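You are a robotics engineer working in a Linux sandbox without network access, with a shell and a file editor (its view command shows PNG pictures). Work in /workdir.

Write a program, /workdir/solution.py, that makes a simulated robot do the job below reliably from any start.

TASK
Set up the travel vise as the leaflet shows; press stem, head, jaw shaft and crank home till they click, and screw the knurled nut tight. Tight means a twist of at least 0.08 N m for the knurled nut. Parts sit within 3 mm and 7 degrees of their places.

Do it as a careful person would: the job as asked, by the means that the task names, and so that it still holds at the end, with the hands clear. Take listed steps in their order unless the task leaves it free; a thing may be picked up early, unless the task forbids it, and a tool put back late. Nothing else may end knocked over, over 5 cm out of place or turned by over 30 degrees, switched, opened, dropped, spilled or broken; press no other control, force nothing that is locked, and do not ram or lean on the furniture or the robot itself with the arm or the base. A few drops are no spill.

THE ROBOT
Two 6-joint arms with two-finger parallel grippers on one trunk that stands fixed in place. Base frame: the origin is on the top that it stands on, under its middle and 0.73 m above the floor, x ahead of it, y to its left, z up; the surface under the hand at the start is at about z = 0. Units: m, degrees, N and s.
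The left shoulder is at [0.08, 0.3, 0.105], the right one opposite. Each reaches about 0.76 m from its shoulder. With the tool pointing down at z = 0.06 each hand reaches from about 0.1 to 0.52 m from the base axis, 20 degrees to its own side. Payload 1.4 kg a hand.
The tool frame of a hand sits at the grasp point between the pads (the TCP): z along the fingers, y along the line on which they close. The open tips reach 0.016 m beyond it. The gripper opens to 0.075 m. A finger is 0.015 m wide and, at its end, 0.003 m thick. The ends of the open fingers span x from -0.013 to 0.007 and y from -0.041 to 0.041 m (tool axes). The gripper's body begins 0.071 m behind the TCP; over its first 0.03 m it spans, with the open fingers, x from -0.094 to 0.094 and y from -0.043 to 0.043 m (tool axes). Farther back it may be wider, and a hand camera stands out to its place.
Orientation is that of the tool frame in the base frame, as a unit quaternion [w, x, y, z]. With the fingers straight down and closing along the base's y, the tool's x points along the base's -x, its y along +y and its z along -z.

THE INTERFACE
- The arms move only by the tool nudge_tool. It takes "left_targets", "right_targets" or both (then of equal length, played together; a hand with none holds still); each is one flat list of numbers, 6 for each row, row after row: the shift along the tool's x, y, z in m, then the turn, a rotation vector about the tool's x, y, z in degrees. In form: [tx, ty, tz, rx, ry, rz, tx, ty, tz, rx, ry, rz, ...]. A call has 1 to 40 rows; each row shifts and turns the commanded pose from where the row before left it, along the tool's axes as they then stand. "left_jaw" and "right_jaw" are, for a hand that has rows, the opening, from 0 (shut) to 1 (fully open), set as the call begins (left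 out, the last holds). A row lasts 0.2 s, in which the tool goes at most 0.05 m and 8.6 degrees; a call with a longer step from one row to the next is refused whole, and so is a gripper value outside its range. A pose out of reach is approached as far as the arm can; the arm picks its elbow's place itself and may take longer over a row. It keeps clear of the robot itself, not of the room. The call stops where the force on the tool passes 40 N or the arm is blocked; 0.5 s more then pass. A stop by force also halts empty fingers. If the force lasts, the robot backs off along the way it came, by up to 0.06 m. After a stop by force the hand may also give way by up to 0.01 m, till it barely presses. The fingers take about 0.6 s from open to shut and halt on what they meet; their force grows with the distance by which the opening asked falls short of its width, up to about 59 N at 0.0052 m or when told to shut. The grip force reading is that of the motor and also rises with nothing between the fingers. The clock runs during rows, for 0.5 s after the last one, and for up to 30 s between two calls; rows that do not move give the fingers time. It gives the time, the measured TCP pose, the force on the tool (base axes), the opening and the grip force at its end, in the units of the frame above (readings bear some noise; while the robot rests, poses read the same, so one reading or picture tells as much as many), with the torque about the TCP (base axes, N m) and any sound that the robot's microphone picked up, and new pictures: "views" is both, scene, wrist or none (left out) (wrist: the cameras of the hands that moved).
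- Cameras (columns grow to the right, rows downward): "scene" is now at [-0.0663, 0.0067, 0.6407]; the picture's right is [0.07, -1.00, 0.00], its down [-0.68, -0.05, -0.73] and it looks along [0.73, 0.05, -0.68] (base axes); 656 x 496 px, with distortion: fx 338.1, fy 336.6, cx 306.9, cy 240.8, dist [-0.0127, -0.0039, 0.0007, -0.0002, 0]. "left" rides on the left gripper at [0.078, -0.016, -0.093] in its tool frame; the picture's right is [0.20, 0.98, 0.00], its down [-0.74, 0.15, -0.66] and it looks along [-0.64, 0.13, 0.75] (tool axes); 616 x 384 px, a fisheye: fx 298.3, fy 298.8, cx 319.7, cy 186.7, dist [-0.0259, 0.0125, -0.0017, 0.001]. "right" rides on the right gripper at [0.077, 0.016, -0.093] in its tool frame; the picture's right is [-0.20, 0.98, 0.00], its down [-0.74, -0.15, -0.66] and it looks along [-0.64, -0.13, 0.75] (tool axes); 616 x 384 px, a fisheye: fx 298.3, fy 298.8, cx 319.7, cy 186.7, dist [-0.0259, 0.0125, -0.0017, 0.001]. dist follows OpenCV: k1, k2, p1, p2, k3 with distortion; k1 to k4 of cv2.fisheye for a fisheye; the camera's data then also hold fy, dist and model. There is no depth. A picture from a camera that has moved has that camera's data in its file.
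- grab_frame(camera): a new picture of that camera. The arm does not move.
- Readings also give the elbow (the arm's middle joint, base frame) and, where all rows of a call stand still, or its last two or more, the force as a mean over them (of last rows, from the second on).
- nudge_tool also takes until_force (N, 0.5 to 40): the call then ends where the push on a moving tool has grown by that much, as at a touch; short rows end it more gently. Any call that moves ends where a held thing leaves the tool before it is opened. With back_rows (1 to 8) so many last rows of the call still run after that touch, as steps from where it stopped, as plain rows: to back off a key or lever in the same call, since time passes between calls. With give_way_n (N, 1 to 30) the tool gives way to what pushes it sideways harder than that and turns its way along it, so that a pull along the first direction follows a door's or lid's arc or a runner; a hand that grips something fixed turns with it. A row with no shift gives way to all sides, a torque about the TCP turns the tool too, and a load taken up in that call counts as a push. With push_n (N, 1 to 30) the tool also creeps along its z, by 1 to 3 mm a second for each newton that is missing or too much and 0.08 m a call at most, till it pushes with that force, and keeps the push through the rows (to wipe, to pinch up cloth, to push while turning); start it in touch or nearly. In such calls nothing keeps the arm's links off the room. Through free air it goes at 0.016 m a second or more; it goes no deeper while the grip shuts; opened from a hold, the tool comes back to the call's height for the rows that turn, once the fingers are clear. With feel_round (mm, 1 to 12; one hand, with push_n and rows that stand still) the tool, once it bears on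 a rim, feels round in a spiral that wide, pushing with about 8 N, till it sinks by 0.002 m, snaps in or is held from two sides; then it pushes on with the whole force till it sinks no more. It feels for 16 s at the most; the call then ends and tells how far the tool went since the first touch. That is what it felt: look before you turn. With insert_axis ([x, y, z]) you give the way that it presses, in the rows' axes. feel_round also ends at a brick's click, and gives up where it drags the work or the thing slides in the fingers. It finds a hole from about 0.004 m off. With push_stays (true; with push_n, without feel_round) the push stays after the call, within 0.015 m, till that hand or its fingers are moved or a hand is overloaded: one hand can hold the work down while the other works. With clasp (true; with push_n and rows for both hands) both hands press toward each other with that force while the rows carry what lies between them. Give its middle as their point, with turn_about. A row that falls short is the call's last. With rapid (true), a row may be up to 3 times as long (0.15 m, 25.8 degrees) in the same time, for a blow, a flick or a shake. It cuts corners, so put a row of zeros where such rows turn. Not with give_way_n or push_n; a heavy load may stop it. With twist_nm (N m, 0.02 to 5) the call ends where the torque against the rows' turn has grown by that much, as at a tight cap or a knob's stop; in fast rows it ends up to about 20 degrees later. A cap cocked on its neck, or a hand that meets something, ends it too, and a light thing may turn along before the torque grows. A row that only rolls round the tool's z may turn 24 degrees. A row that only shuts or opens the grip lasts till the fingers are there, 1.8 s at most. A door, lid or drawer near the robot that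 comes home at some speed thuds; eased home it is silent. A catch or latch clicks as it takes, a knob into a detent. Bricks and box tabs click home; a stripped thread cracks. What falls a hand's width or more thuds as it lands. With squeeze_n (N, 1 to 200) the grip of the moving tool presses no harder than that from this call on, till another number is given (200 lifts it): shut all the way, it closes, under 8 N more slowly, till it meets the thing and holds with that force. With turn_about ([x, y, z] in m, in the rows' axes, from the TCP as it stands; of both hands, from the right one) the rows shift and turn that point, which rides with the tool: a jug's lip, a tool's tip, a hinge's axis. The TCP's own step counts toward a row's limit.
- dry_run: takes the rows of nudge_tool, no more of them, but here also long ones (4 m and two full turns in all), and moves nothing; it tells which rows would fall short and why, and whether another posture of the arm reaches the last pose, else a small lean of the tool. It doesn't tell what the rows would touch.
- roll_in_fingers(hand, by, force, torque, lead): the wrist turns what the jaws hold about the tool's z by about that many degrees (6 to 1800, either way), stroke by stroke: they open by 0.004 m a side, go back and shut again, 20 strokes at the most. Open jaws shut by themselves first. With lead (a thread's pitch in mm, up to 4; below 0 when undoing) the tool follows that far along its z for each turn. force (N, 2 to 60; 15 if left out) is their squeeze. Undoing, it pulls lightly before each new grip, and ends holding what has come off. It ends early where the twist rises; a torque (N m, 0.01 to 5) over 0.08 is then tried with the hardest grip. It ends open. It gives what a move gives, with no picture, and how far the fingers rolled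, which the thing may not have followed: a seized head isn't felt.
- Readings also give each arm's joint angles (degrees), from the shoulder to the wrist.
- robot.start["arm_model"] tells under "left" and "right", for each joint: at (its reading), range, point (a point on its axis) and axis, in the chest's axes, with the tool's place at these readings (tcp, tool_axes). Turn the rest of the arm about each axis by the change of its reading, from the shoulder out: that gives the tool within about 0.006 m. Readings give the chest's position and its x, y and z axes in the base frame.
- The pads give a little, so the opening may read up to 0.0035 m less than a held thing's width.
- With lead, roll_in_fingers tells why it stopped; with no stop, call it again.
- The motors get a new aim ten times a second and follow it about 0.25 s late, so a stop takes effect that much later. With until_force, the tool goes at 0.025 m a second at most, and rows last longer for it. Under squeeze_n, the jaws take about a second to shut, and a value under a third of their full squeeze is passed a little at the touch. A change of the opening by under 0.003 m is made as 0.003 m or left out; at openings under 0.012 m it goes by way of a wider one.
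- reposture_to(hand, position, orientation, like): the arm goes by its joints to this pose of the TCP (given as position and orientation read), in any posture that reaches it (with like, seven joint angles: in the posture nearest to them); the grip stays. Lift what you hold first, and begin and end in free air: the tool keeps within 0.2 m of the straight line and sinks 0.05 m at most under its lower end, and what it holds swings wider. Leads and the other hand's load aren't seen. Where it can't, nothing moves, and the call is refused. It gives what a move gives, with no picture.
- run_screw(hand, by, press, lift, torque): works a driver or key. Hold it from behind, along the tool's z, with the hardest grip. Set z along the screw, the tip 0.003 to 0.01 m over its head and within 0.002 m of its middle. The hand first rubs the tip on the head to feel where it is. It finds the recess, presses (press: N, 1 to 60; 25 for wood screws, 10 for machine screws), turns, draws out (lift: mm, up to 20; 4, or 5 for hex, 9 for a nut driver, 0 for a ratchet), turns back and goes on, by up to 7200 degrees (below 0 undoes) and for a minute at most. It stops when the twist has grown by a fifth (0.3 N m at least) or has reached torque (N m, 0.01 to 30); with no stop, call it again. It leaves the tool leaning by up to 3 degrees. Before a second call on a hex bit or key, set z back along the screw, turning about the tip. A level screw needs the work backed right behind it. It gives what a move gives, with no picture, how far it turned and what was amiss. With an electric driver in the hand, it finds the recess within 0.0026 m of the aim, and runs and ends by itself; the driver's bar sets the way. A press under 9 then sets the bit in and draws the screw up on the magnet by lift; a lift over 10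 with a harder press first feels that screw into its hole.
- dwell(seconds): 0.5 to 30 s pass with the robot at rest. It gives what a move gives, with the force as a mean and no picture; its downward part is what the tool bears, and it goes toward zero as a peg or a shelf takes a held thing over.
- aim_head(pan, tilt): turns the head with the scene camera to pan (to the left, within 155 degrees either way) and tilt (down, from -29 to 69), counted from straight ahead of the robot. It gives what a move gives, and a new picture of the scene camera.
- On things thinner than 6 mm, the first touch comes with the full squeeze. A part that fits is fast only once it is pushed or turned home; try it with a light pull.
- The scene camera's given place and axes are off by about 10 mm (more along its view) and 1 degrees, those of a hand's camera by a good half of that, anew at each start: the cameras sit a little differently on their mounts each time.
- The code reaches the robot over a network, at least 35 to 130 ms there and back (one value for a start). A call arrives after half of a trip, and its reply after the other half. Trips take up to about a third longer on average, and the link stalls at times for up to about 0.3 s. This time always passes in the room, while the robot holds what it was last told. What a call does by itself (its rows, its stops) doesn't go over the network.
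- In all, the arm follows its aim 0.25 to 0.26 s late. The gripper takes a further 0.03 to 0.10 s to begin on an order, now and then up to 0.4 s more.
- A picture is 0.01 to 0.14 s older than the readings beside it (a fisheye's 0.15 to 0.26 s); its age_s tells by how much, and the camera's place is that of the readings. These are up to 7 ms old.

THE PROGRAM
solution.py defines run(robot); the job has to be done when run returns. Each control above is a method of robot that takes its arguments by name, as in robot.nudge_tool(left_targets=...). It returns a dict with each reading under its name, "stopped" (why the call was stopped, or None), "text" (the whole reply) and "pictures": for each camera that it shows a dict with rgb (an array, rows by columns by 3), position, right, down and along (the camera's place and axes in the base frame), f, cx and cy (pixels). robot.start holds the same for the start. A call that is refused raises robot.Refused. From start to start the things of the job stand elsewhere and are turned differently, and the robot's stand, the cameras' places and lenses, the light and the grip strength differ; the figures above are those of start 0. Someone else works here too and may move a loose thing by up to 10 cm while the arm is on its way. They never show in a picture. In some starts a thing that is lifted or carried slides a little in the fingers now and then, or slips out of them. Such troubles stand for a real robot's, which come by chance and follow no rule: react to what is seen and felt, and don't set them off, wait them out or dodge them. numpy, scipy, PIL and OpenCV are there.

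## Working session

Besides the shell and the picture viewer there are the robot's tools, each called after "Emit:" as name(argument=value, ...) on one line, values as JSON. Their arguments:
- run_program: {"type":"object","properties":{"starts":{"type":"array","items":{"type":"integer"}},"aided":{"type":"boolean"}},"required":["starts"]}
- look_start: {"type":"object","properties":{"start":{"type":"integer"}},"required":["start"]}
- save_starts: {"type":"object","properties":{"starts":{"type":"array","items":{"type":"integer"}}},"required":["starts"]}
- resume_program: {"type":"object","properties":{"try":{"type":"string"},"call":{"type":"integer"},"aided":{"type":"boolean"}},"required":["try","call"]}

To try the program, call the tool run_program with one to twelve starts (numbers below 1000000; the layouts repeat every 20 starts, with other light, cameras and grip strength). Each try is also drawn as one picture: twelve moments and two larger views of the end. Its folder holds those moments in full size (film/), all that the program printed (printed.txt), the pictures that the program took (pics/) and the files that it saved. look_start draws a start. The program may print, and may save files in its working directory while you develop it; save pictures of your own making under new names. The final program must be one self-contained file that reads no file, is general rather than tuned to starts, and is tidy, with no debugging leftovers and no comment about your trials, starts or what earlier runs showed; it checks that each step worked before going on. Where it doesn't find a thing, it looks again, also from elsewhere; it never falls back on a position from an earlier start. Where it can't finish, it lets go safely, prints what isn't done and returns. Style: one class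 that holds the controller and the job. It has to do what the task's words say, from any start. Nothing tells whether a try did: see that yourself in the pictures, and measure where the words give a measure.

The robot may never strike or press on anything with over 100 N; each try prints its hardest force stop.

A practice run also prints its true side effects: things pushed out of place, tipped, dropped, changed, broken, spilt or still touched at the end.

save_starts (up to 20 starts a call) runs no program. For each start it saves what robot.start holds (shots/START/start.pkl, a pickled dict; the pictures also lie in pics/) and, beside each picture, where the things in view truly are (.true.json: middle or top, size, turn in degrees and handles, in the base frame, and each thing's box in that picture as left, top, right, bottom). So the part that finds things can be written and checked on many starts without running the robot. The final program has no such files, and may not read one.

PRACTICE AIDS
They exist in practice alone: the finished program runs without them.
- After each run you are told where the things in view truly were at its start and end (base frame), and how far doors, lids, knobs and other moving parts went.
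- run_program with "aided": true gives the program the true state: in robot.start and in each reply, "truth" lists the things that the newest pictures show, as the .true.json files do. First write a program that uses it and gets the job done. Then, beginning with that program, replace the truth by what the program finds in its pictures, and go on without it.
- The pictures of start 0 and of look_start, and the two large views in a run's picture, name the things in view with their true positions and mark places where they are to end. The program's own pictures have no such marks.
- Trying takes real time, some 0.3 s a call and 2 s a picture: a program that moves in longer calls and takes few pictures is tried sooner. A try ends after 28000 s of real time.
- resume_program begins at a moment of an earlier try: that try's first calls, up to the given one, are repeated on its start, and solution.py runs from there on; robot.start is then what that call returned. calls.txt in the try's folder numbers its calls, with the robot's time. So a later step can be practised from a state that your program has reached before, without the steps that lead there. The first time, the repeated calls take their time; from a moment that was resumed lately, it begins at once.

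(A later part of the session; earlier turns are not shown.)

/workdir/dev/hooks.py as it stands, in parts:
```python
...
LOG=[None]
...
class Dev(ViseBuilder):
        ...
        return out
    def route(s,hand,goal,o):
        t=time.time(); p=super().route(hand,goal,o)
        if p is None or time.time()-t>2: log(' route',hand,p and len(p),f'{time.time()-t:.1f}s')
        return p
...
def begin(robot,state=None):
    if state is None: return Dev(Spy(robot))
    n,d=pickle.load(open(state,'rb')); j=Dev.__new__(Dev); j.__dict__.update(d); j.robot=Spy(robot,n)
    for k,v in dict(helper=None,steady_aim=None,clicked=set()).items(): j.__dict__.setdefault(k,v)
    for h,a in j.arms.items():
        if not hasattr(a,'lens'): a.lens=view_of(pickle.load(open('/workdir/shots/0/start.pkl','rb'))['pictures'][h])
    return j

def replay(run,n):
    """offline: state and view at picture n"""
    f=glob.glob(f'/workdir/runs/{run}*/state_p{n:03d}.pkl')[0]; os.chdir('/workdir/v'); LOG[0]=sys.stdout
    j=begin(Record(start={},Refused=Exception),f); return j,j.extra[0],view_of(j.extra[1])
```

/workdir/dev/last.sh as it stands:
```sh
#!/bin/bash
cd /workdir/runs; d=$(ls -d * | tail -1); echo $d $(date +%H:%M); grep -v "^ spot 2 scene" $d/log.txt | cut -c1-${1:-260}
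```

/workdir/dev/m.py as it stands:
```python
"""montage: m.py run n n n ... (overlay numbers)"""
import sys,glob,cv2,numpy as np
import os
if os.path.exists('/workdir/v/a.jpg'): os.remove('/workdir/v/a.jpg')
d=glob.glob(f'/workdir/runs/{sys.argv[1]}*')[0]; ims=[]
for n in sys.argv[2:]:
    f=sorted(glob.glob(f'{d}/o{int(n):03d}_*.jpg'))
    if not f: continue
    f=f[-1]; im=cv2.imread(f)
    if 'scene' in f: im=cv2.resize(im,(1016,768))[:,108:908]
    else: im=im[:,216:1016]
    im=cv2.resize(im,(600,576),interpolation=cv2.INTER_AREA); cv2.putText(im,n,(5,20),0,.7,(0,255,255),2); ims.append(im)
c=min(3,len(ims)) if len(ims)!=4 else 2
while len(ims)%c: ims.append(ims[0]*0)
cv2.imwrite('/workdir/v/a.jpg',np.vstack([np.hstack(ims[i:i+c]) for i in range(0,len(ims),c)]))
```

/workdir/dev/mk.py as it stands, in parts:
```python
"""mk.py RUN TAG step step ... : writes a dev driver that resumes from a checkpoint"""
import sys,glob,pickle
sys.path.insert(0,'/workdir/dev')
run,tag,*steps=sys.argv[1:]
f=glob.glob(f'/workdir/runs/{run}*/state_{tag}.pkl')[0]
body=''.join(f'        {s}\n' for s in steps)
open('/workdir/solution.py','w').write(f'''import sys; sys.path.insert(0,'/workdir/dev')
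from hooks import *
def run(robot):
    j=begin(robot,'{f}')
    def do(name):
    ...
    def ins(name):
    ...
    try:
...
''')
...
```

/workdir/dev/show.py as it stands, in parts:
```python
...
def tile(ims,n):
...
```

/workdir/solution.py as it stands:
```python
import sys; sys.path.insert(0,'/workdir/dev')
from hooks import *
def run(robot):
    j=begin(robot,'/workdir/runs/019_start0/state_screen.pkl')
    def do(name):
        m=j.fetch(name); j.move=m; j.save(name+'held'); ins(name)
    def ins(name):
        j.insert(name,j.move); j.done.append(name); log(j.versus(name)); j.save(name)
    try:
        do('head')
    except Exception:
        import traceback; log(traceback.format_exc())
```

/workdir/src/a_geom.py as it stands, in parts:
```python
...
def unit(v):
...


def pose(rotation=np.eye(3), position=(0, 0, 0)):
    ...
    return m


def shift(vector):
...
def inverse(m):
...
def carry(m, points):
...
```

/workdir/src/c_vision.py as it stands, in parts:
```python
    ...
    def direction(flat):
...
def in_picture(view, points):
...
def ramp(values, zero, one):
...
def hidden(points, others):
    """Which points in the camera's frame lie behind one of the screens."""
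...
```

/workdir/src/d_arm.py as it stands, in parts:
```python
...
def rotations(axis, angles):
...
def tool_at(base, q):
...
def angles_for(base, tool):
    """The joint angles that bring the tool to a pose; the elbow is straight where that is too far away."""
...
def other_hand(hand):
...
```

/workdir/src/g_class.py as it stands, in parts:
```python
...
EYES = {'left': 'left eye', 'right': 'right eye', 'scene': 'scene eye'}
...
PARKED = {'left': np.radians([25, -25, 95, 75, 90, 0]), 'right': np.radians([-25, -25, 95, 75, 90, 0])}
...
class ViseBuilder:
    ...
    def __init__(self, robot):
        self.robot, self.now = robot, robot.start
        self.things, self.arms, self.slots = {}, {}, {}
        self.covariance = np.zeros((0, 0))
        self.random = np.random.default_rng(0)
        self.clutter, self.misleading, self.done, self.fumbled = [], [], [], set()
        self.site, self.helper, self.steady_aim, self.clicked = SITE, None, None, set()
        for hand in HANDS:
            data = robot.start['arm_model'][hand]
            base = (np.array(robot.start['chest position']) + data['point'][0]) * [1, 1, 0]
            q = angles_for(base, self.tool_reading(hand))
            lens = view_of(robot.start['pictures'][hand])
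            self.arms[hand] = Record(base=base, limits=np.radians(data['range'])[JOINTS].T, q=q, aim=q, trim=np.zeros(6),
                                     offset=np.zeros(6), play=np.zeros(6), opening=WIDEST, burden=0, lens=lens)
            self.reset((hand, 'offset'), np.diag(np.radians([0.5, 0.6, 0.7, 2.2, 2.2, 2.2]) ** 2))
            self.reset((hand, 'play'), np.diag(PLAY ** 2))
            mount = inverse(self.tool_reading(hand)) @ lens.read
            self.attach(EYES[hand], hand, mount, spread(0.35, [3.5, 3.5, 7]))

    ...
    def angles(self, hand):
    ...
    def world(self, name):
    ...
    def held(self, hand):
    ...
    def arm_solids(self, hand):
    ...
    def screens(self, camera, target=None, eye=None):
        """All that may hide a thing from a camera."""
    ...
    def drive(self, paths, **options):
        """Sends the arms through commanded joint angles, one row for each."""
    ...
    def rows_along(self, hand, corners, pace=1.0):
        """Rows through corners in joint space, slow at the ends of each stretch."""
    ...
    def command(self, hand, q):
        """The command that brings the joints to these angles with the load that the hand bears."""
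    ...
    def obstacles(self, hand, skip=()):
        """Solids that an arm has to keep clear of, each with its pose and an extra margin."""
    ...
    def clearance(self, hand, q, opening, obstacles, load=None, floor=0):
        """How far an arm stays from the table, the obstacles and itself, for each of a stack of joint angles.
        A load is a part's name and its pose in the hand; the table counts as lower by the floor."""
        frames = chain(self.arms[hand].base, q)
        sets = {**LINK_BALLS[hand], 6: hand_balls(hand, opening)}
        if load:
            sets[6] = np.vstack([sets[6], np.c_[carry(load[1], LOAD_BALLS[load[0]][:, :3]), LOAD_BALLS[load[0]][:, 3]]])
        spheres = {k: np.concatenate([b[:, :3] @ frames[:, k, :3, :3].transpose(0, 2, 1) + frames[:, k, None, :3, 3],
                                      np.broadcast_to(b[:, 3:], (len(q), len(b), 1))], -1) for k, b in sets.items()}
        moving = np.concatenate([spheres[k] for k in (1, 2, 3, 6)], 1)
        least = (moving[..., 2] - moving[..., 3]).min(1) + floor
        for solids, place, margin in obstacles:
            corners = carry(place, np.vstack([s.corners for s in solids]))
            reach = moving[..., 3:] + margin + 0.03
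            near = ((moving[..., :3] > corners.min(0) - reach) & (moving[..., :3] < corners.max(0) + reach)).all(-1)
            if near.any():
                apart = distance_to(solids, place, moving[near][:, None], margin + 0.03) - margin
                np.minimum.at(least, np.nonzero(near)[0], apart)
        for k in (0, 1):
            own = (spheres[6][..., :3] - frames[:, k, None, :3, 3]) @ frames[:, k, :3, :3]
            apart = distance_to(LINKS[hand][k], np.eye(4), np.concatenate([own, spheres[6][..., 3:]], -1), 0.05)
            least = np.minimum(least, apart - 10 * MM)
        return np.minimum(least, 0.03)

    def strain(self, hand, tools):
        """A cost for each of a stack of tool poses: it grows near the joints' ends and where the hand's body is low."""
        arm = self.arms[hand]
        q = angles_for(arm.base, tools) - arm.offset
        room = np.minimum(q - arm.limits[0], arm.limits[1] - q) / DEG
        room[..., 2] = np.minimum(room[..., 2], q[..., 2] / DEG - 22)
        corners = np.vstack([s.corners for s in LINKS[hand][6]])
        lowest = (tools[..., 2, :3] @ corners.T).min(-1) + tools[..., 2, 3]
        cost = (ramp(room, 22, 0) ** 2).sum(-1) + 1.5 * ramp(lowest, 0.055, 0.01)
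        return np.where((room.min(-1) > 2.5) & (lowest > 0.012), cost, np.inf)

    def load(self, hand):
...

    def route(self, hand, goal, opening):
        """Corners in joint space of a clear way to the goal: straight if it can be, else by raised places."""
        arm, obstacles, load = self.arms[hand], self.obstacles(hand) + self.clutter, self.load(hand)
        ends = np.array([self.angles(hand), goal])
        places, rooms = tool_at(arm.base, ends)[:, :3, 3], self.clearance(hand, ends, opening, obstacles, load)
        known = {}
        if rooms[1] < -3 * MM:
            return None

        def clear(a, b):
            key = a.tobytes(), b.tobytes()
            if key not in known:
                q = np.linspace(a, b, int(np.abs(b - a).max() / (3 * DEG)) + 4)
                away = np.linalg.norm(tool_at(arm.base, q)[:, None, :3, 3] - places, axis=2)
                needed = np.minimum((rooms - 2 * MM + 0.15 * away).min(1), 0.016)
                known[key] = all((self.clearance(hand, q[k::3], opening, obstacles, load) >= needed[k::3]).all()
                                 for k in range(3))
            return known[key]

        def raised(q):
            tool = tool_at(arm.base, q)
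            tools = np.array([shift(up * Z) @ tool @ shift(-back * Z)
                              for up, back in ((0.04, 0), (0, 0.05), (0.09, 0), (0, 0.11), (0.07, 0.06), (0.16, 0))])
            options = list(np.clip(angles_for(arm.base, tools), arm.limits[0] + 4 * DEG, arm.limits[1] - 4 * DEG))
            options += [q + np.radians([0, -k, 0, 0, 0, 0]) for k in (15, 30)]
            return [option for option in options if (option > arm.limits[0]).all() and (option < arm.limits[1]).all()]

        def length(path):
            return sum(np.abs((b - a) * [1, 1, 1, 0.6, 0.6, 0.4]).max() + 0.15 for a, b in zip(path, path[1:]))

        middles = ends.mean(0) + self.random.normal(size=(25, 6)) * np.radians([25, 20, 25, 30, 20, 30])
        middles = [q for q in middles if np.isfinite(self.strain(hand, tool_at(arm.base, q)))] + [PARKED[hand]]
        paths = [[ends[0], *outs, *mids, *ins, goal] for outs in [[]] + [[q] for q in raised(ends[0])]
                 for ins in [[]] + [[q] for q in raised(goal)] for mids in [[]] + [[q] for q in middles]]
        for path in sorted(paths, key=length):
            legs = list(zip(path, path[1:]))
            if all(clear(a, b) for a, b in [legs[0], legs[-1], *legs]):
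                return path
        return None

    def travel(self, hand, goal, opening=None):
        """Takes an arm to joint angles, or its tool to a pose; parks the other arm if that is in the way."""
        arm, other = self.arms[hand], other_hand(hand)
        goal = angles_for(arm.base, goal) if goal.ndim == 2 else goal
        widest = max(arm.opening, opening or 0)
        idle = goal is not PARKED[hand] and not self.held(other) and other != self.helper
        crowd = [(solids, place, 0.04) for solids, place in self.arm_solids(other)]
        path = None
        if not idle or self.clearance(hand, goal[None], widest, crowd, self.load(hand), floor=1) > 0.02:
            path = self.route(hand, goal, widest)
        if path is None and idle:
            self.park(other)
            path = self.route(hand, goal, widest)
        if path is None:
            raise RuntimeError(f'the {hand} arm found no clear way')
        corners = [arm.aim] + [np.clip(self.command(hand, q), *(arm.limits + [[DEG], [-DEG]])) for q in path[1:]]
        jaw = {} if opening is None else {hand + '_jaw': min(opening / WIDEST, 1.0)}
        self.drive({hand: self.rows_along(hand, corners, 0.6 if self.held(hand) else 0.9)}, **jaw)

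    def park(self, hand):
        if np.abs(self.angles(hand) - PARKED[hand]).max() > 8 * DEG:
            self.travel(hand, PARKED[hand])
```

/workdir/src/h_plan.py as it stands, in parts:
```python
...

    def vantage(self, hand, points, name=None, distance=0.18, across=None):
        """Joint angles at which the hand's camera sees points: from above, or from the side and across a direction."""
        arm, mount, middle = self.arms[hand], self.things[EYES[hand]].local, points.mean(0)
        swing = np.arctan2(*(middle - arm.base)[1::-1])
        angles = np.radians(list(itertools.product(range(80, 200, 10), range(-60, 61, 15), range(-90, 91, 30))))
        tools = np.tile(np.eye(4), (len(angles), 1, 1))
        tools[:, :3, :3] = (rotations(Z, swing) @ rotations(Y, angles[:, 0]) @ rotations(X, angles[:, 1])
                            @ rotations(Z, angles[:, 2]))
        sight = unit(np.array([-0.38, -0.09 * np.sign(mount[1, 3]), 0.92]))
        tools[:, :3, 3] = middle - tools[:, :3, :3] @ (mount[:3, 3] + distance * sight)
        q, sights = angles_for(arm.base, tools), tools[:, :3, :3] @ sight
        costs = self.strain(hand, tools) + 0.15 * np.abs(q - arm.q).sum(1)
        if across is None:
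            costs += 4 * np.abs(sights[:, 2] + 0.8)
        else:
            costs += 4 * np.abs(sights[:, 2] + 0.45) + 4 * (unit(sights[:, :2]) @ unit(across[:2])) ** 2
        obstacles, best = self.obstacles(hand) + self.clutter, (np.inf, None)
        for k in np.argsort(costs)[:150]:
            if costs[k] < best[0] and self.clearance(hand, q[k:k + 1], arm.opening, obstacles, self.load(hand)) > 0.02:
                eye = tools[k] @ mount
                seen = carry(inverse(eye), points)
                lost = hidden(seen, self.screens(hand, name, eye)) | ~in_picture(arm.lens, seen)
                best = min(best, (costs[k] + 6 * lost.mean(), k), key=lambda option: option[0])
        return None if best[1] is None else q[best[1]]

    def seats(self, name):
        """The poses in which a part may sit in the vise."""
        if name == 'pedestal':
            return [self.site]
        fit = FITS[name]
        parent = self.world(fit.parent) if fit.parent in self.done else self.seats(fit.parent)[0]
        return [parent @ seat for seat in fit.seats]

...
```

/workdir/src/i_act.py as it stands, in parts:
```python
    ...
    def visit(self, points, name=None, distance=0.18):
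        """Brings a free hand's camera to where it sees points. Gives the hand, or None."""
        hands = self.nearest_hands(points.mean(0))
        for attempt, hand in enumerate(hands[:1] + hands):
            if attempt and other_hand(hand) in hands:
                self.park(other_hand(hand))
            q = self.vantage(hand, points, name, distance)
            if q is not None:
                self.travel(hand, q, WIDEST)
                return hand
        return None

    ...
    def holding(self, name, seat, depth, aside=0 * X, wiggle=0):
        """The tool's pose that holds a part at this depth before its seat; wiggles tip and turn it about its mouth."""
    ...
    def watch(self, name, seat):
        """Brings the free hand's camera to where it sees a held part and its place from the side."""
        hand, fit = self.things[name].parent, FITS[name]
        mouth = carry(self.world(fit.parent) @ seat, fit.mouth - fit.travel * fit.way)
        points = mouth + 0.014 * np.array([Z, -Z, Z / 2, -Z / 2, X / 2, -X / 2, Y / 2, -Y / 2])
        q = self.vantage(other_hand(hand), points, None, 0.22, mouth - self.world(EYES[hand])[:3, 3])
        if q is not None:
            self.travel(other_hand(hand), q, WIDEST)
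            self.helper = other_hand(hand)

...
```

```bash
cd /workdir; dev/last.sh
```

```text
020_start0 00:06
 look 397 r scre 76 d0.7,0.2  
 spot 397 right head False None at [340.4, -183.7, 11.0] yaw 86.2 err [46.4, -47.7, -0.0] tyaw -42.0 tilt 90 0.6s
 spot 397 right head True head 79 d1.2,0.0 at [288.4, -140.4, 11.0] yaw 137.8 err [-5.6, -4.4, -0.0] tyaw -42.0 tilt 90 1.6s
 look 399 r pede 66 d2.4,0.5; scre 73 d1.8,0.9; head 81 d3.2,0.4  
 spot 399 right head True head 79 at [288.8, -138.4, 10.9] yaw 137.7 err [-5.2, -2.4, -0.1] tyaw -42.0 tilt 90 0.7s
PLAN head left grip 100 seat None cost 34.1 open 65 q [-55.0, 50.0, 60.0, 68.0, 100.0, -102.0] -> [-20.0, 14.0, 117.0, 59.0, 93.0, -19.0] [265.0, 201.0, 11.0] 0.7s
 look 404 l head 81 d2.7,0.3; pede 86 d0.9,0.3; scre 65 d1.7,0.4  
 look 406 l head 76 d0.9,0.1; pede 83; scre 66  
 jaw 410 left 0 -> 40.5 59.0
 look 412 l head 68 d0.9,0.2; pede 86 d1.1,0.2; scre 60  
 look 417 l head 64  
 look 431 l head 77 d1.3,0.0  
PLAN head left grip 95 seat None cost 7.6 open 65 q [-38.0, -30.0, 157.0, 20.0, 67.0, -31.0] -> [-70.0, 7.0, 136.0, 45.0, 51.0, 78.0] [271.0, 149.0, 29.0] 0.7s
 look 435 l head 81 d3.0,0.3  
 look 438 l head 78 d0.7,0.1  
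 jaw 442 left 0 -> 40.5 58.9
 look 444 l head 74  
 look 450 l head 71  
 look 462 l head 80 d3.7,0.1  
PLAN head left grip 16 seat 0 cost 0.0 open 46 q [-35.0, -9.0, 133.0, 37.0, 98.0, 24.0] -> [-71.0, 9.0, 92.0, 60.0, 96.0, 16.0] [169.0, -37.0, 132.0] 0.0s
 look 466 l head 80 d1.1,0.1; scre 73 d3.4,0.5; rest 59 d0.6,0.3; slee 87 d0.7,0.3  
 look 469 l head 77 d0.8,0.2; pede 84 d1.3,0.2; scre 64; slee 83 MISS ['rest']
 jaw 477 left 0 -> 21.6 59.4
 look 479 l head 75 d0.7,0.4; pede 84; scre 70; rest 63 d1.0,0.6; slee 87 MISS ['stem']
== checkpoint headheld call 479 t 533.6 offs [[-0.3, 0.9, -0.3, 2.2, -2.5, -2.3], [0.4, 0.3, -0.5, 1.9, 1.0, -1.2]]
 route right None 1.3s
Traceback (most recent call last):
  File "solution.py", line 10, in run
    do('head')
    ~~^^^^^^^^
  File "solution.py", line 6, in do
    m=j.fetch(name); j.move=m; j.save(name+'held'); ins(name)
                                                    ~~~^^^^^^
  File "solution.py", line 8, in ins
    j.insert(name,j.move); j.done.append(name); log(j.versus(name)); j.save(name)
    ~~~~~~~~^^^^^^^^^^^^^
  File "/tmp/src_2350495338.py", line 1652, in insert
    self.watch(name, seat)
    ~~~~~~~~~~^^^^^^^^^^^^
  File "/tmp/src_2350495338.py", line 1602, in watch
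    self.travel(other_hand(hand), q, WIDEST)
    ~~~~~~~~~~~^^^^^^^^^^^^^^^^^^^^^^^^^^^^^
  File "/tmp/src_2350495338.py", line 1252, in travel
    raise RuntimeError(f'the {hand} arm found no clear way')
RuntimeError: the right arm found no clear way
```

```bash
cd /workdir; cat > dev/t16.py <<'E'
from hooks import *
import os
os.chdir('/workdir/v'); LOG[0]=sys.stdout
j=begin(Record(start={},Refused=Exception),'/workdir/runs/020_start0/state_headheld.pkl')
name='head'; fit=FITS[name]; seat=fit.seats[0]
j.arms['left'].q=angles_for(j.arms['left'].base,j.holding(name,seat,fit.travel+.012))-j.arms['left'].offset
print(j.arms['left'].q/DEG, j.arms['right'].q/DEG)
hand='left'
mouth = carry(j.world(fit.parent) @ seat, fit.mouth - fit.travel * fit.way)
points = mouth + 0.014 * np.array([Z, -Z, Z / 2, -Z / 2, X / 2, -X / 2, Y / 2, -Y / 2])
q = j.vantage('right', points, None, 0.22, mouth - j.world(EYES[hand])[:3, 3])
print(q/DEG, tool_at(j.arms['right'].base,q))
qq=np.linspace(j.angles('right'),q,15)
print(j.clearance('right',qq,WIDEST,j.obstacles('right'))*1000)
print(j.route('right',q,WIDEST))
for o in j.obstacles('right'): print(np.round(o[1][:3,3],2),j.clearance('right',qq[[0,-1]],WIDEST,[o],floor=1)*1000)
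E
python dev/t16.py
```

```text
[-70.57   8.67  84.14  65.1   98.62  18.23] [-25.23 -25.33  96.06  72.23  88.6    1.46]
[125.83 -31.63 139.41  72.45 162.77 109.93] [[-0.42 -0.47  0.78  0.09]
 [ 0.11  0.82  0.56 -0.09]
 [-0.9   0.32 -0.3   0.15]
 [ 0.    0.    0.    1.  ]]
[ 30.    30.    30.    30.    30.    30.    -4.81 -41.31 -51.5  -26.88 -24.87 -28.7  -22.3    8.86  22.58]
 route right None 1.1s
None
[0.54 0.54 0.  ] [30. 30.]
[ 0.55 -0.02  0.  ] [30. 30.]
[ 0.17 -0.04  0.  ] [30. 30.]
[ 0.17 -0.04  0.08] [30. 30.]
[ 0.17 -0.04  0.07] [30. 30.]
[ 0.3  -0.02  0.02] [30. 30.]
[ 0.3  -0.02  0.02] [30. 30.]
[0.48 0.17 0.  ] [30. 30.]
[ 0.17 -0.04  0.01] [30. 30.]
[0.41 0.19 0.01] [30. 30.]
[ 0.17 -0.04  0.03] [30. 30.]
[ 0.37 -0.12 -0.  ] [30. 30.]
[ 0.17 -0.04  0.16] [30. 30.]
[0.06 0.3  0.  ] [30. 30.]
[0.07 0.28 0.11] [30. 30.]
[0.08 0.24 0.37] [30. 30.]
[0.16 0.01 0.41] [30. 30.]
[ 0.17 -0.03  0.17] [30. 30.]
[ 0.18 -0.03  0.17] [30. 30.]
[ 0.16 -0.03  0.17] [30. 30.]
[0. 0. 0.] [30.   22.58]
```

View /workdir/runs/020_start0/film.png

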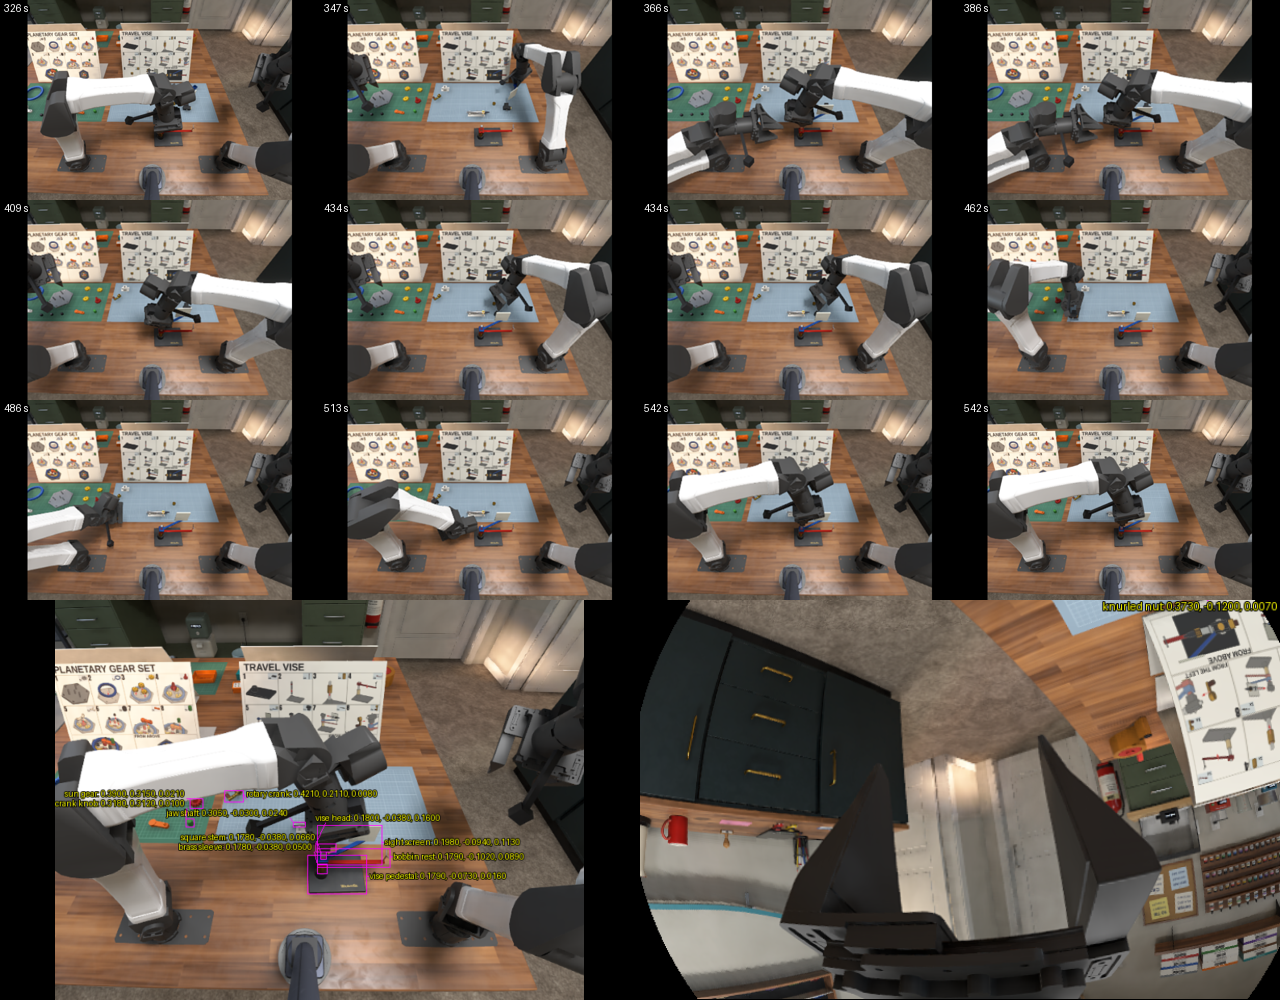

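```bash
cd /workdir; python - <<'E'
p='src/g_class.py'; s=open(p).read()
old=s[s.index("    def travel("):s.index("    def park(")]
new='''    def way_to(self, hand, goal, opening):
        """A route, or None; the other arm is parked first if it is idle and in the way."""
        other, widest = other_hand(hand), max(self.arms[hand].opening, opening or 0)
        idle = goal is not PARKED[hand] and not self.held(other) and other != self.helper
        crowd = [(solids, place, 0.04) for solids, place in self.arm_solids(other)]
        path = None
        if not idle or self.clearance(hand, goal[None], widest, crowd, self.load(hand), floor=1) > 0.02:
            path = self.route(hand, goal, widest)
        if path is None and idle:
            self.park(other)
            path = self.route(hand, goal, widest)
        return path

    def follow(self, hand, path, opening):
        arm = self.arms[hand]
        corners = [arm.aim] + [np.clip(self.command(hand, q), *(arm.limits + [[DEG], [-DEG]])) for q in path[1:]]
        jaw = {} if opening is None else {hand + '_jaw': min(opening / WIDEST, 1.0)}
        self.drive({hand: self.rows_along(hand, corners, 0.6 if self.held(hand) else 0.9)}, **jaw)

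    def travel(self, hand, goal, opening=None):
        """Takes an arm to joint angles, or its tool to a pose."""
        path = self.way_to(hand, angles_for(self.arms[hand].base, goal) if goal.ndim == 2 else goal, opening)
        if path is None:
            raise RuntimeError(f'the {hand} arm found no clear way')
        self.follow(hand, path, opening)

'''
s=s.replace(old,new); open(p,'w').write(s)
p='src/h_plan.py'; s=open(p).read()
old=s[s.index("    def vantage("):s.index("    def seats(")]
new='''    def aim_camera(self, hand, points, name=None, distance=0.18, across=None):
        """Brings a hand's camera to where it sees points: from above, or from the side and across a direction.
        False if there is no such place."""
        arm, mount, middle = self.arms[hand], self.things[EYES[hand]].local, points.mean(0)
        swing = np.arctan2(*(middle - arm.base)[1::-1])
        angles = np.radians(list(itertools.product(range(80, 200, 10), range(-60, 61, 15), range(-90, 91, 30))))
        tools = np.tile(np.eye(4), (len(angles), 1, 1))
        tools[:, :3, :3] = (rotations(Z, swing) @ rotations(Y, angles[:, 0]) @ rotations(X, angles[:, 1])
                            @ rotations(Z, angles[:, 2]))
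        sight = unit(np.array([-0.38, -0.09 * np.sign(mount[1, 3]), 0.92]))
        tools[:, :3, 3] = middle - tools[:, :3, :3] @ (mount[:3, 3] + distance * sight)
        q, sights = angles_for(arm.base, tools), tools[:, :3, :3] @ sight
        costs = self.strain(hand, tools) + 0.15 * np.abs(q - arm.q).sum(1) + 3 * ramp(np.abs(q[:, 0]), 1.5, 2.2)
        if across is None:
            costs += 4 * np.abs(sights[:, 2] + 0.8)
        else:
            costs += 4 * np.abs(sights[:, 2] + 0.45) + 4 * (unit(sights[:, :2]) @ unit(across[:2])) ** 2
        obstacles, options = self.obstacles(hand) + self.clutter, [(np.inf, None)] * 3
        for k in np.argsort(costs)[:200]:
            if costs[k] < options[2][0] and self.clearance(hand, q[k:k + 1], WIDEST, obstacles) > 0.02:
                eye = tools[k] @ mount
                seen = carry(inverse(eye), points)
                lost = hidden(seen, self.screens(hand, name, eye)) | ~in_picture(arm.lens, seen)
                options = sorted(options + [(costs[k] + 6 * lost.mean(), k)], key=lambda option: option[0])
        for cost, k in options[:3]:
            path = cost < np.inf and self.way_to(hand, q[k], WIDEST)
            if path:
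                self.follow(hand, path, WIDEST)
                return True
        return False

'''
s=s.replace(old,new); open(p,'w').write(s)
p='src/i_act.py'; s=open(p).read()
s=s.replace('''            q = self.vantage(hand, points, name, distance)
            if q is not None:
                self.travel(hand, q, WIDEST)
                return hand
''','''            if self.aim_camera(hand, points, name, distance):
                return hand
''')
s=s.replace('''        q = self.vantage(other_hand(hand), points, None, 0.22, mouth - self.world(EYES[hand])[:3, 3])
        if q is not None:
            self.travel(other_hand(hand), q, WIDEST)
            self.helper''','''        if self.aim_camera(other_hand(hand), points, None, 0.22, mouth - self.world(EYES[hand])[:3, 3]):
            self.helper''')
open(p,'w').write(s)
E
python dev/mk.py 020 headheld "ins('head')"
```

```text
runs/020_start0 call 479
```

Emit:
resume_program(try="runs/020_start0", call=479, aided=true)

```text
start 0: the program ran to its end; ended at 584 s after 39 calls; force stops 0; side effects: tv head is still touched; picture: runs/021_start0/film.png
truly, at the start (base frame, m): vise pedestal middle [0.458, -0.019, 0.016], turned -177.0 degrees; brass sleeve middle [0.467, 0.079, 0.018], turned -114.0 degrees; bobbin rest middle [0.292, 0.137, 0.023], turned 70.0 degrees; sight screen middle [0.45, -0.23, 0.033], turned 129.0 degrees; square stem middle [0.485, 0.17, 0.06], turned -90.0 degrees; vise head middle [0.345, -0.186, 0.011], turned -93.0 degrees; jaw shaft middle [0.305, -0.03, 0.024], turned 90.0 degrees; rotary crank middle [0.421, 0.211, 0.008], turned 131.0 degrees; knurled nut middle [0.373, -0.12, 0.007], turned -169.0 degrees; sun gear middle [0.39, 0.315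, 0.021], turned -80.0 degrees; crank knob middle [0.318, 0.312, 0.01], turned -90.0 degrees; planet gear middle [0.475, 0.325, 0.006], turned -67.0 degrees; planet gear middle [0.405, 0.39, 0.006], turned -44.0 degrees; crank arm middle [0.314, 0.397, 0.009], turned -102.0 degrees; planet gear middle [0.485, 0.405, 0.006], turned -90.0 degrees; pin cap middle [0.303, 0.49, 0.006], turned -90.0 degrees
truly, at the end (base frame, m): vise pedestal middle [0.179, -0.073, 0.016], turned -88.0 degrees; brass sleeve middle [0.178, -0.038, 0.05], turned -178.0 degrees; bobbin rest middle [0.18, -0.102, 0.089], turned -88.0 degrees; sight screen middle [0.198, -0.094, 0.113], turned -88.0 degrees; square stem middle [0.178, -0.038, 0.066], turned -178.0 degrees; vise head middle [0.178, -0.038, 0.139], turned 93.0 degrees; jaw shaft middle [0.305, -0.03, 0.024], turned 90.0 degrees; rotary crank middle [0.421, 0.211, 0.008], turned 131.0 degrees; knurled nut middle [0.373, -0.12, 0.007], turned -169.0 degrees; crank knob middle [0.318, 0.312, 0.01], turned -90.0 degrees; sun gear middle [0.39, 0.315, 0.021], turned -80.0 degrees
```

```bash
cd /workdir; dev/last.sh
```

```text
021_start0 00:09
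 look 487 l head 73; pede 82 d0.8,0.2; scre 78 d1.1,0.4; rest 88 d0.6,0.4; stem 68; slee 69  
 look 488 r pede 88 d2.7,0.5; scre 77 d1.2,0.3; rest 77 d1.0,0.6; stem 65 d0.8,0.4; head 70; slee 81  
 look 493 l head 73; pede 84 d0.7,0.1; scre 75; rest 83; stem 68; slee 73  
 look 494 r pede 89; scre 77; rest 77; stem 65; head 72; slee 80  
  517 feed 16.8 15.2 14.7 14.4/1N 14.4/0N 14.0/1N 13.7/2N 13.3/3N 13.0/3N 12.7/4N 12.7/4N 12.6/4N 12.2/4N at 12.2 side [0.4, 1.0] rot [-1.2, 0.4, 1.5]
 look 518 l head 72; pede 84; scre 79; rest 80; stem 70; slee 81  
 route right None 0.7s
Traceback (most recent call last):
  File "solution.py", line 10, in run
    ins('head')
    ~~~^^^^^^^^
  File "solution.py", line 8, in ins
    j.insert(name,j.move); j.done.append(name); log(j.versus(name)); j.save(name)
    ~~~~~~~~^^^^^^^^^^^^^
  File "/tmp/src_900396215.py", line 1664, in insert
    self.park(self.helper)
    ~~~~~~~~~^^^^^^^^^^^^^
  File "/tmp/src_900396215.py", line 1266, in park
    self.travel(hand, PARKED[hand])
    ~~~~~~~~~~~^^^^^^^^^^^^^^^^^^^^
  File "/tmp/src_900396215.py", line 1261, in travel
    raise RuntimeError(f'the {hand} arm found no clear way')
RuntimeError: the right arm found no clear way
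```

```bash
cd /workdir; python dev/m.py 021 493 494 518; cat > dev/t16.py <<'E'
from hooks import *
j,c,v=replay('021',518)
print(j.arms['left'].q/DEG, j.arms['right'].q/DEG)
qq=np.linspace(j.angles('right'),PARKED['right'],15)
print(j.clearance('right',qq,WIDEST,j.obstacles('right'))*1000)
print(j.world('right'))
for o in j.obstacles('right'):
    c=j.clearance('right',qq[:8],WIDEST,[o],floor=1)*1000
    if c.min()<29: print(np.round(o[1][:3,3],2),c)
E
python dev/t16.py
```

```text
[-69.83   8.76  88.02  61.64  99.28  17.16] [109.67 -70.82 153.24  39.08 142.72  54.45]
[ 24.2    5.81 -12.62 -11.62  -3.47   4.77  19.82  30.    30.    30.    30.    30.    30.    30.    30.  ]
[[-0.52 -0.63  0.58  0.11]
 [ 0.02  0.67  0.74 -0.11]
 [-0.86  0.4  -0.33  0.15]
 [ 0.    0.    0.    1.  ]]
[0.54 0.54 0.  ] [27.   25.89 28.88 21.32 20.47 26.83 30.   30.  ]
[ 0.55 -0.02  0.  ] [27.   25.89 28.88 21.32 20.47 26.83 30.   30.  ]
[ 0.17 -0.04  0.  ] [27.   25.89 28.88 21.32 20.47 26.83 30.   30.  ]
[ 0.17 -0.04  0.08] [27.   25.89 28.88 21.32 20.47 26.83 30.   30.  ]
[ 0.17 -0.04  0.07] [27.   25.89 28.88 21.32 20.47 26.83 30.   30.  ]
[ 0.3  -0.02  0.02] [27.   25.89 28.88 21.32 20.47 26.83 30.   30.  ]
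[ 0.3  -0.02  0.02] [27.   25.89 28.88 21.32 20.47 26.83 30.   30.  ]
[0.48 0.17 0.  ] [27.   25.89 28.88 21.32 20.47 26.83 30.   30.  ]
[ 0.17 -0.04  0.01] [27.   25.89 28.88 21.32 20.47 26.83 30.   30.  ]
[0.41 0.19 0.01] [27.   25.89 28.88 21.32 20.47 26.83 30.   30.  ]
[ 0.17 -0.04  0.03] [27.   25.89 28.88 21.32 20.47 26.83 30.   30.  ]
[ 0.37 -0.12 -0.  ] [27.   25.89 28.88 21.32 20.47 26.83 30.   30.  ]
[ 0.17 -0.04  0.14] [27.   25.89 28.88 21.32 20.47 26.83 30.   30.  ]
[0.06 0.3  0.  ] [27.   25.89 28.88 21.32 20.47 26.83 30.   30.  ]
[0.07 0.28 0.11] [27.   25.89 28.88 21.32 20.47 26.83 30.   30.  ]
[0.08 0.24 0.37] [27.   25.89 28.88 21.32 20.47 26.83 30.   30.  ]
[0.17 0.   0.39] [27.   25.89 28.88 13.7   1.11  4.77 19.82 30.  ]
[ 0.17 -0.03  0.15] [ 24.2    5.81 -12.62 -11.62  -3.47   8.95  21.49  30.  ]
[ 0.18 -0.03  0.15] [27.   25.89 23.22 14.26  6.38 12.74 26.6  30.  ]
[ 0.16 -0.03  0.15] [27.   14.23 -5.45 -9.83 -1.15  7.41 21.58 30.  ]
[0. 0. 0.] [27.   25.89 28.88 21.32 20.47 26.83 30.   30.  ]
```

View /workdir/v/a.jpg

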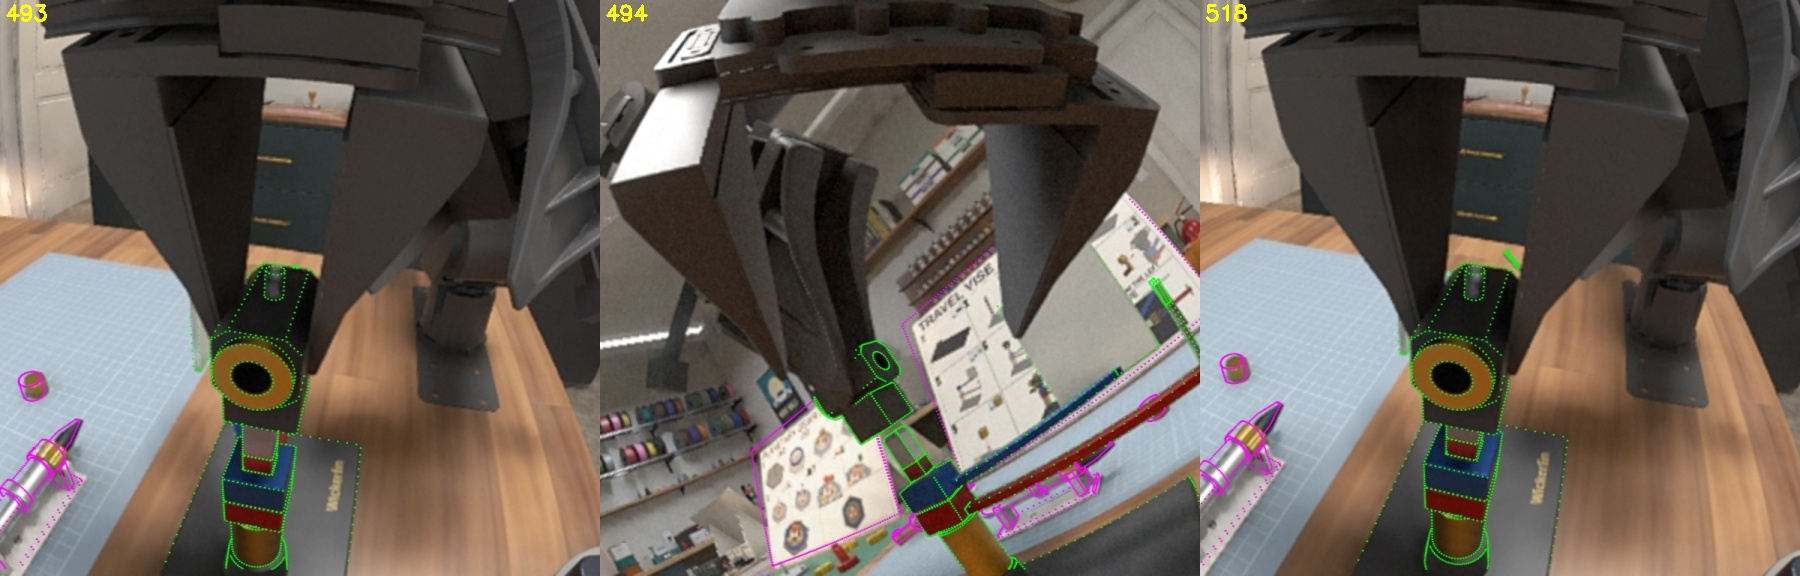

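```bash
cd /workdir; python - <<'E'
p='src/g_class.py'; s=open(p).read()
old=s[s.index("        def raised(q):"):s.index("    def way_to(")]
new='''        def raised(q):
            tool = tool_at(arm.base, q)
            tools = np.array([shift(up * Z) @ tool @ shift(-back * Z)
                              for up, back in ((0.04, 0), (0, 0.05), (0.09, 0), (0, 0.11), (0.07, 0.06), (0.16, 0))])
            options = [*angles_for(arm.base, tools), *(q - np.radians([0, k, 0, 0, 0, 0]) for k in (15, 30))]
            return [[q]] + [[q, option] for option in np.clip(options, *bounds)]

        def length(path):
            return sum(np.abs((b - a) * [1, 1, 1, 0.6, 0.6, 0.4]).max() + 0.15 for a, b in zip(path, path[1:]))

        def passes(path):
            legs = list(zip(path, path[1:]))
            return all(clear(a, b) for a, b in legs[:1] + legs[::-1])

        trees = [raised(q) for q in ends]
        path = next(filter(passes, sorted((a + b[::-1] for a, b in itertools.product(*trees)), key=length)), None)
        trees = path or [list(filter(passes, tree)) for tree in trees]
        for k in range(0 if path else 600):
            middle = (ends[k % 2], ends.mean(0), PARKED[hand])[k % 3]
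            target = np.clip(middle + self.random.normal(size=6) * 30 * DEG, *bounds)
            branch = min(trees[k % 2], key=lambda branch: np.linalg.norm(branch[-1] - target))
            q = branch[-1] + (target - branch[-1]) * min(self.random.uniform(0.1, 0.9) / np.linalg.norm(target - branch[-1]), 1)
            if clear(branch[-1], q):
                trees[k % 2].append(branch + [q])
                facing = min(trees[1 - k % 2], key=lambda branch: np.linalg.norm(branch[-1] - q))
                if clear(q, facing[-1]):
                    path = (branch + [q] + facing[::-1])[::1 - 2 * (k % 2)]
                    break
        corners = path and path[:1]
        while path and len(path) > 1:
            path = path[next((k for k in range(len(path) - 1, 1, -1) if clear(path[0], path[k])), 1):]
            corners.append(path[0])
        return corners

'''
s=s.replace(old,new)
s=s.replace("""        known = {}
        if rooms[1]""","""        known, bounds = {}, arm.limits + np.radians([[4, 4, 25, 4, 12, 4], [-4, -4, -4, -4, -12, -4]])
        if rooms[1]""")
s=s.replace('''"""Corners in joint space of a clear way to the goal: straight if it can be, else by raised places."""''','''"""Corners in joint space of a clear way to the goal: straight, by raised places, or found by random trees."""''')
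s=s.replace("""        return np.minimum(least, 0.03)
""","""        wrist = np.linalg.norm(frames[:, 5, :2, 3] - self.arms[hand].base[:2], axis=1)
        return np.minimum(np.minimum(least, wrist - 0.04), 0.03)
""")
s=s.replace("""        cost = (ramp(room, 22, 0) ** 2).sum(-1) + 1.5 * ramp(lowest, 0.055, 0.01)
        return np.where((room.min(-1) > 2.5) & (lowest > 0.012), cost, np.inf)""","""        wrist = np.linalg.norm(tools[..., :2, 3] - tools[..., :2, :3] @ TIP - arm.base[:2], axis=-1)
        cost = (ramp(room, 22, 0) ** 2).sum(-1) + 1.5 * ramp(lowest, 0.055, 0.01) + 2 * ramp(wrist, 0.14, 0.07)
        return np.where((room.min(-1) > 2.5) & (lowest > 0.012) & (wrist > 0.07), cost, np.inf)""")
open(p,'w').write(s)
p='src/h_plan.py'; s=open(p).read()
s=s.replace("0.15 * np.abs(q - arm.q).sum(1) + 3 * ramp(np.abs(q[:, 0]), 1.5, 2.2)","0.2 * np.abs(q - arm.q).sum(1) + 3 * ramp(np.abs(q[:, 0]), 1.4, 2.2)")
s=s.replace("+ 4 * (unit(sights[:, :2]) @ unit(across[:2])) ** 2","+ 3 * (unit(sights[:, :2]) @ unit(across[:2])) ** 4")
open(p,'w').write(s)
E
cat > dev/t16.py <<'E'
from hooks import *
j,c,v=replay('021',518)
for k in range(4):
    t=time.time(); p=j.route('right',PARKED['right'],WIDEST); print(time.time()-t, p and np.round(np.array(p)/DEG))
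E
python dev/t16.py
```

```text
 route right None 3.3s
3.3175015449523926 None
 route right None 3.2s
3.2000386714935303 None
 route right None 3.1s
3.0615689754486084 None
 route right None 3.1s
3.1304996013641357 None
```

```bash
cd /workdir; cat > dev/t16.py <<'E'
from hooks import *
j,c,v=replay('021',518)
q=j.angles('right'); ob=j.obstacles('right')
for i in range(6):
    for sg in(1,-1):
        qq=q+np.outer(np.arange(0,31,5),np.eye(6)[i])*sg*DEG
        print(i,sg,np.round(j.clearance('right',qq,WIDEST,ob)*1000))
E
python dev/t16.py
```

```text
0 1 [24. 27. 27. 27. 27. 27. 27.]
0 -1 [24. 11.  0. -6. -1.  7. 15.]
1 1 [24. 21. 18. 18. 20. 22. 21.]
1 -1 [ 24.  16.   3. -10. -23. -35. -32.]
2 1 [ 24.  22.   2. -19. -33. -58. -85.]
2 -1 [ 24.  20.  15.   5.  -7. -21. -37.]
3 1 [ 24.  20.  12.   1. -13. -28. -37.]
3 -1 [ 24.  26.  24.  14.   5.  -1. -10.]
4 1 [24. 19. 11.  2. -1. -1.  3.]
4 -1 [24. 26. 25. 23. 26. 28. 28.]
5 1 [24. 22. 20. 18. 16. 13. 11.]
5 -1 [ 24.  26.  26.  19.   9.  -1. -11.]
```

```bash
cd /workdir; sed -i 's/^        corners = path and path\[:1\]/        self.dbg=(k if not path or len(trees)==2 else 0,trees)\n&/' src/g_class.py; cat > dev/t16.py <<'E'
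from hooks import *
j,c,v=replay('021',518)
p=j.route('right',PARKED['right'],WIDEST); k,T=j.dbg
print(k,[len(t) for t in T]); A=np.array([b[-1] for b in T[0]])/DEG; print(A.min(0),A.max(0)); A=np.array([b[-1] for b in T[1]])/DEG; print(A.min(0),A.max(0))
E
python dev/t16.py; sed -i '/self.dbg=/d' src/g_class.py
```

```text
 route right None 3.4s
599 [20, 173]
[ 89.48 -81.73 123.25  22.16 103.95  17.73] [161.41 -33.18 164.7   84.   161.27 114.  ]
[-79.24 -54.83  27.    -5.42  37.75 -71.67] [ 51.49  36.99 134.35  84.   159.29  62.46]
```

```bash
cd /workdir; python - <<'E'
p='src/g_class.py'; s=open(p).read()
s=s.replace("def route(self, hand, goal, opening):","def route(self, hand, goal, opening, margin=0.016):")
s=s.replace("(rooms - 2 * MM + 0.15 * away).min(1), 0.016)","(rooms - 2 * MM + 0.15 * away).min(1), margin)")
s=s.replace("""        trees = [raised(q) for q in ends]
""","""        trees = [raised(q) for q in ends]
        trees[0] += [[ends[0], *arm.trail[:k + 1]] for k in range(len(arm.trail))]
""")
s=s.replace("""            path = self.route(hand, goal, widest)
        return path
""","""            path = self.route(hand, goal, widest)
        return path or self.route(hand, goal, widest, 0.005)
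""")
s=s.replace("""        jaw = {} if opening is None else {hand + '_jaw': min(opening / WIDEST, 1.0)}
        self.drive({hand: self.rows_along""","""        arm.trail = path[-2::-1]
        jaw = {} if opening is None else {hand + '_jaw': min(opening / WIDEST, 1.0)}
        self.drive({hand: self.rows_along""")
s=s.replace("opening=WIDEST, burden=0, lens=lens)","opening=WIDEST, burden=0, lens=lens,\n                                     trail=[])")
open(p,'w').write(s)
p='dev/hooks.py'; s=open(p).read()
s=s.replace("""    def route(s,hand,goal,o):
        t=time.time(); p=super().route(hand,goal,o)""","""    def route(s,hand,goal,*o):
        t=time.time(); p=super().route(hand,goal,*o)""")
s=s.replace("""    for h,a in j.arms.items():
""","""    for h,a in j.arms.items():
        a.__dict__.setdefault('trail',[])
""")
open(p,'w').write(s)
E
python dev/mk.py 020 headheld "ins('head')"
```

```text
runs/020_start0 call 479
```

Emit:
resume_program(try="runs/020_start0", call=479, aided=true)

```text
start 0: the program ran to its end; ended at 615 s after 60 calls; force stops 0; side effects: none; picture: runs/022_start0/film.png
truly, at the start (base frame, m): vise pedestal middle [0.458, -0.019, 0.016], turned -177.0 degrees; brass sleeve middle [0.467, 0.079, 0.018], turned -114.0 degrees; bobbin rest middle [0.292, 0.137, 0.023], turned 70.0 degrees; sight screen middle [0.45, -0.23, 0.033], turned 129.0 degrees; square stem middle [0.485, 0.17, 0.06], turned -90.0 degrees; vise head middle [0.345, -0.186, 0.011], turned -93.0 degrees; jaw shaft middle [0.305, -0.03, 0.024], turned 90.0 degrees; rotary crank middle [0.421, 0.211, 0.008], turned 131.0 degrees; knurled nut middle [0.373, -0.12, 0.007], turned -169.0 degrees; sun gear middle [0.39, 0.315, 0.021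], turned -80.0 degrees; crank knob middle [0.318, 0.312, 0.01], turned -90.0 degrees; planet gear middle [0.475, 0.325, 0.006], turned -67.0 degrees; planet gear middle [0.405, 0.39, 0.006], turned -44.0 degrees; crank arm middle [0.314, 0.397, 0.009], turned -102.0 degrees; planet gear middle [0.485, 0.405, 0.006], turned -90.0 degrees; pin cap middle [0.303, 0.49, 0.006], turned -90.0 degrees
truly, at the end (base frame, m): vise pedestal middle [0.179, -0.073, 0.016], turned -88.0 degrees; brass sleeve middle [0.178, -0.038, 0.05], turned -178.0 degrees; bobbin rest middle [0.18, -0.102, 0.089], turned -88.0 degrees; sight screen middle [0.199, -0.094, 0.113], turned -88.0 degrees; square stem middle [0.178, -0.038, 0.066], turned -178.0 degrees; vise head middle [0.177, -0.038, 0.129], turned 92.0 degrees; jaw shaft middle [0.305, -0.03, 0.024], turned 90.0 degrees; rotary crank middle [0.421, 0.211, 0.008], turned 131.0 degrees; knurled nut middle [0.373, -0.12, 0.007], turned -169.0 degrees; crank knob middle [0.318, 0.312, 0.01], turned -90.0 degrees; sun gear middle [0.39, 0.315, 0.021], turned -80.0 degrees
```

```bash
cd /workdir; dev/last.sh 330
```

```text
022_start0 00:12
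 route right None 3.4s
 route right 4 3.1s
 look 489 l head 74; pede 80 d1.0,0.2; scre 79 d1.1,0.4; rest 90 d0.5,0.3; stem 70; slee 76  
 look 490 r pede 95 d7.6,1.7; scre 80 d1.0,0.2; rest 80 d0.8,0.5; stem 73; head 67 d1.2,0.4; slee 83  
 look 497 l head 73; pede 80; scre 81; stem 70; slee 78  
 look 498 r pede 95; scre 80; rest 81; stem 75; head 71; slee 85  
  518 feed 16.1 15.3 15.1 14.7/1N 14.6/2N 13.9/3N 13.3/2N 13.4/3N 13.2/4N 12.5/4N at 12.5 side [1.0, 0.4] rot [1.1, -2.2, -1.3]
 look 519 l head 73; pede 83 d0.7,0.1; scre 76; rest 76; stem 72; slee 82  
 route right 4 2.4s
  525 feed 12.7 12.7/1N 12.6/2N 12.7/3N at 12.7 side [0.8, 1.1] rot [1.4, -2.6, -1.6]
   # 532 nudge_tool None heard: snap
  534 press 8.4/6N 7.6/8N 7.1/10N 6.2/12N 5.5/14N 4.9/16N 0.3/18N -0.2/20N 2.4 at 2.4 side [1.4, 0.6] rot [-0.1, -0.5, 0.5]
 look 539 l head 77 d2.3,0.3; pede 88 d0.6,0.1; scre 76; rest 60; slee 79  
  539 left True at 2.3 side [0.5, 0.5] rot [0.3, -0.2, 0.2]
at [170.8, -35.3, 129.8] yaw -88.0 err [-6.2, 2.7, 0.8] tyaw 92.0 tilt 1
== checkpoint head call 539 t 615.1 offs [[-0.2, 0.9, -0.4, 2.4, -2.5, -2.4], [0.1, 0.5, -0.6, 2.0, 0.3, -1.6]]
```

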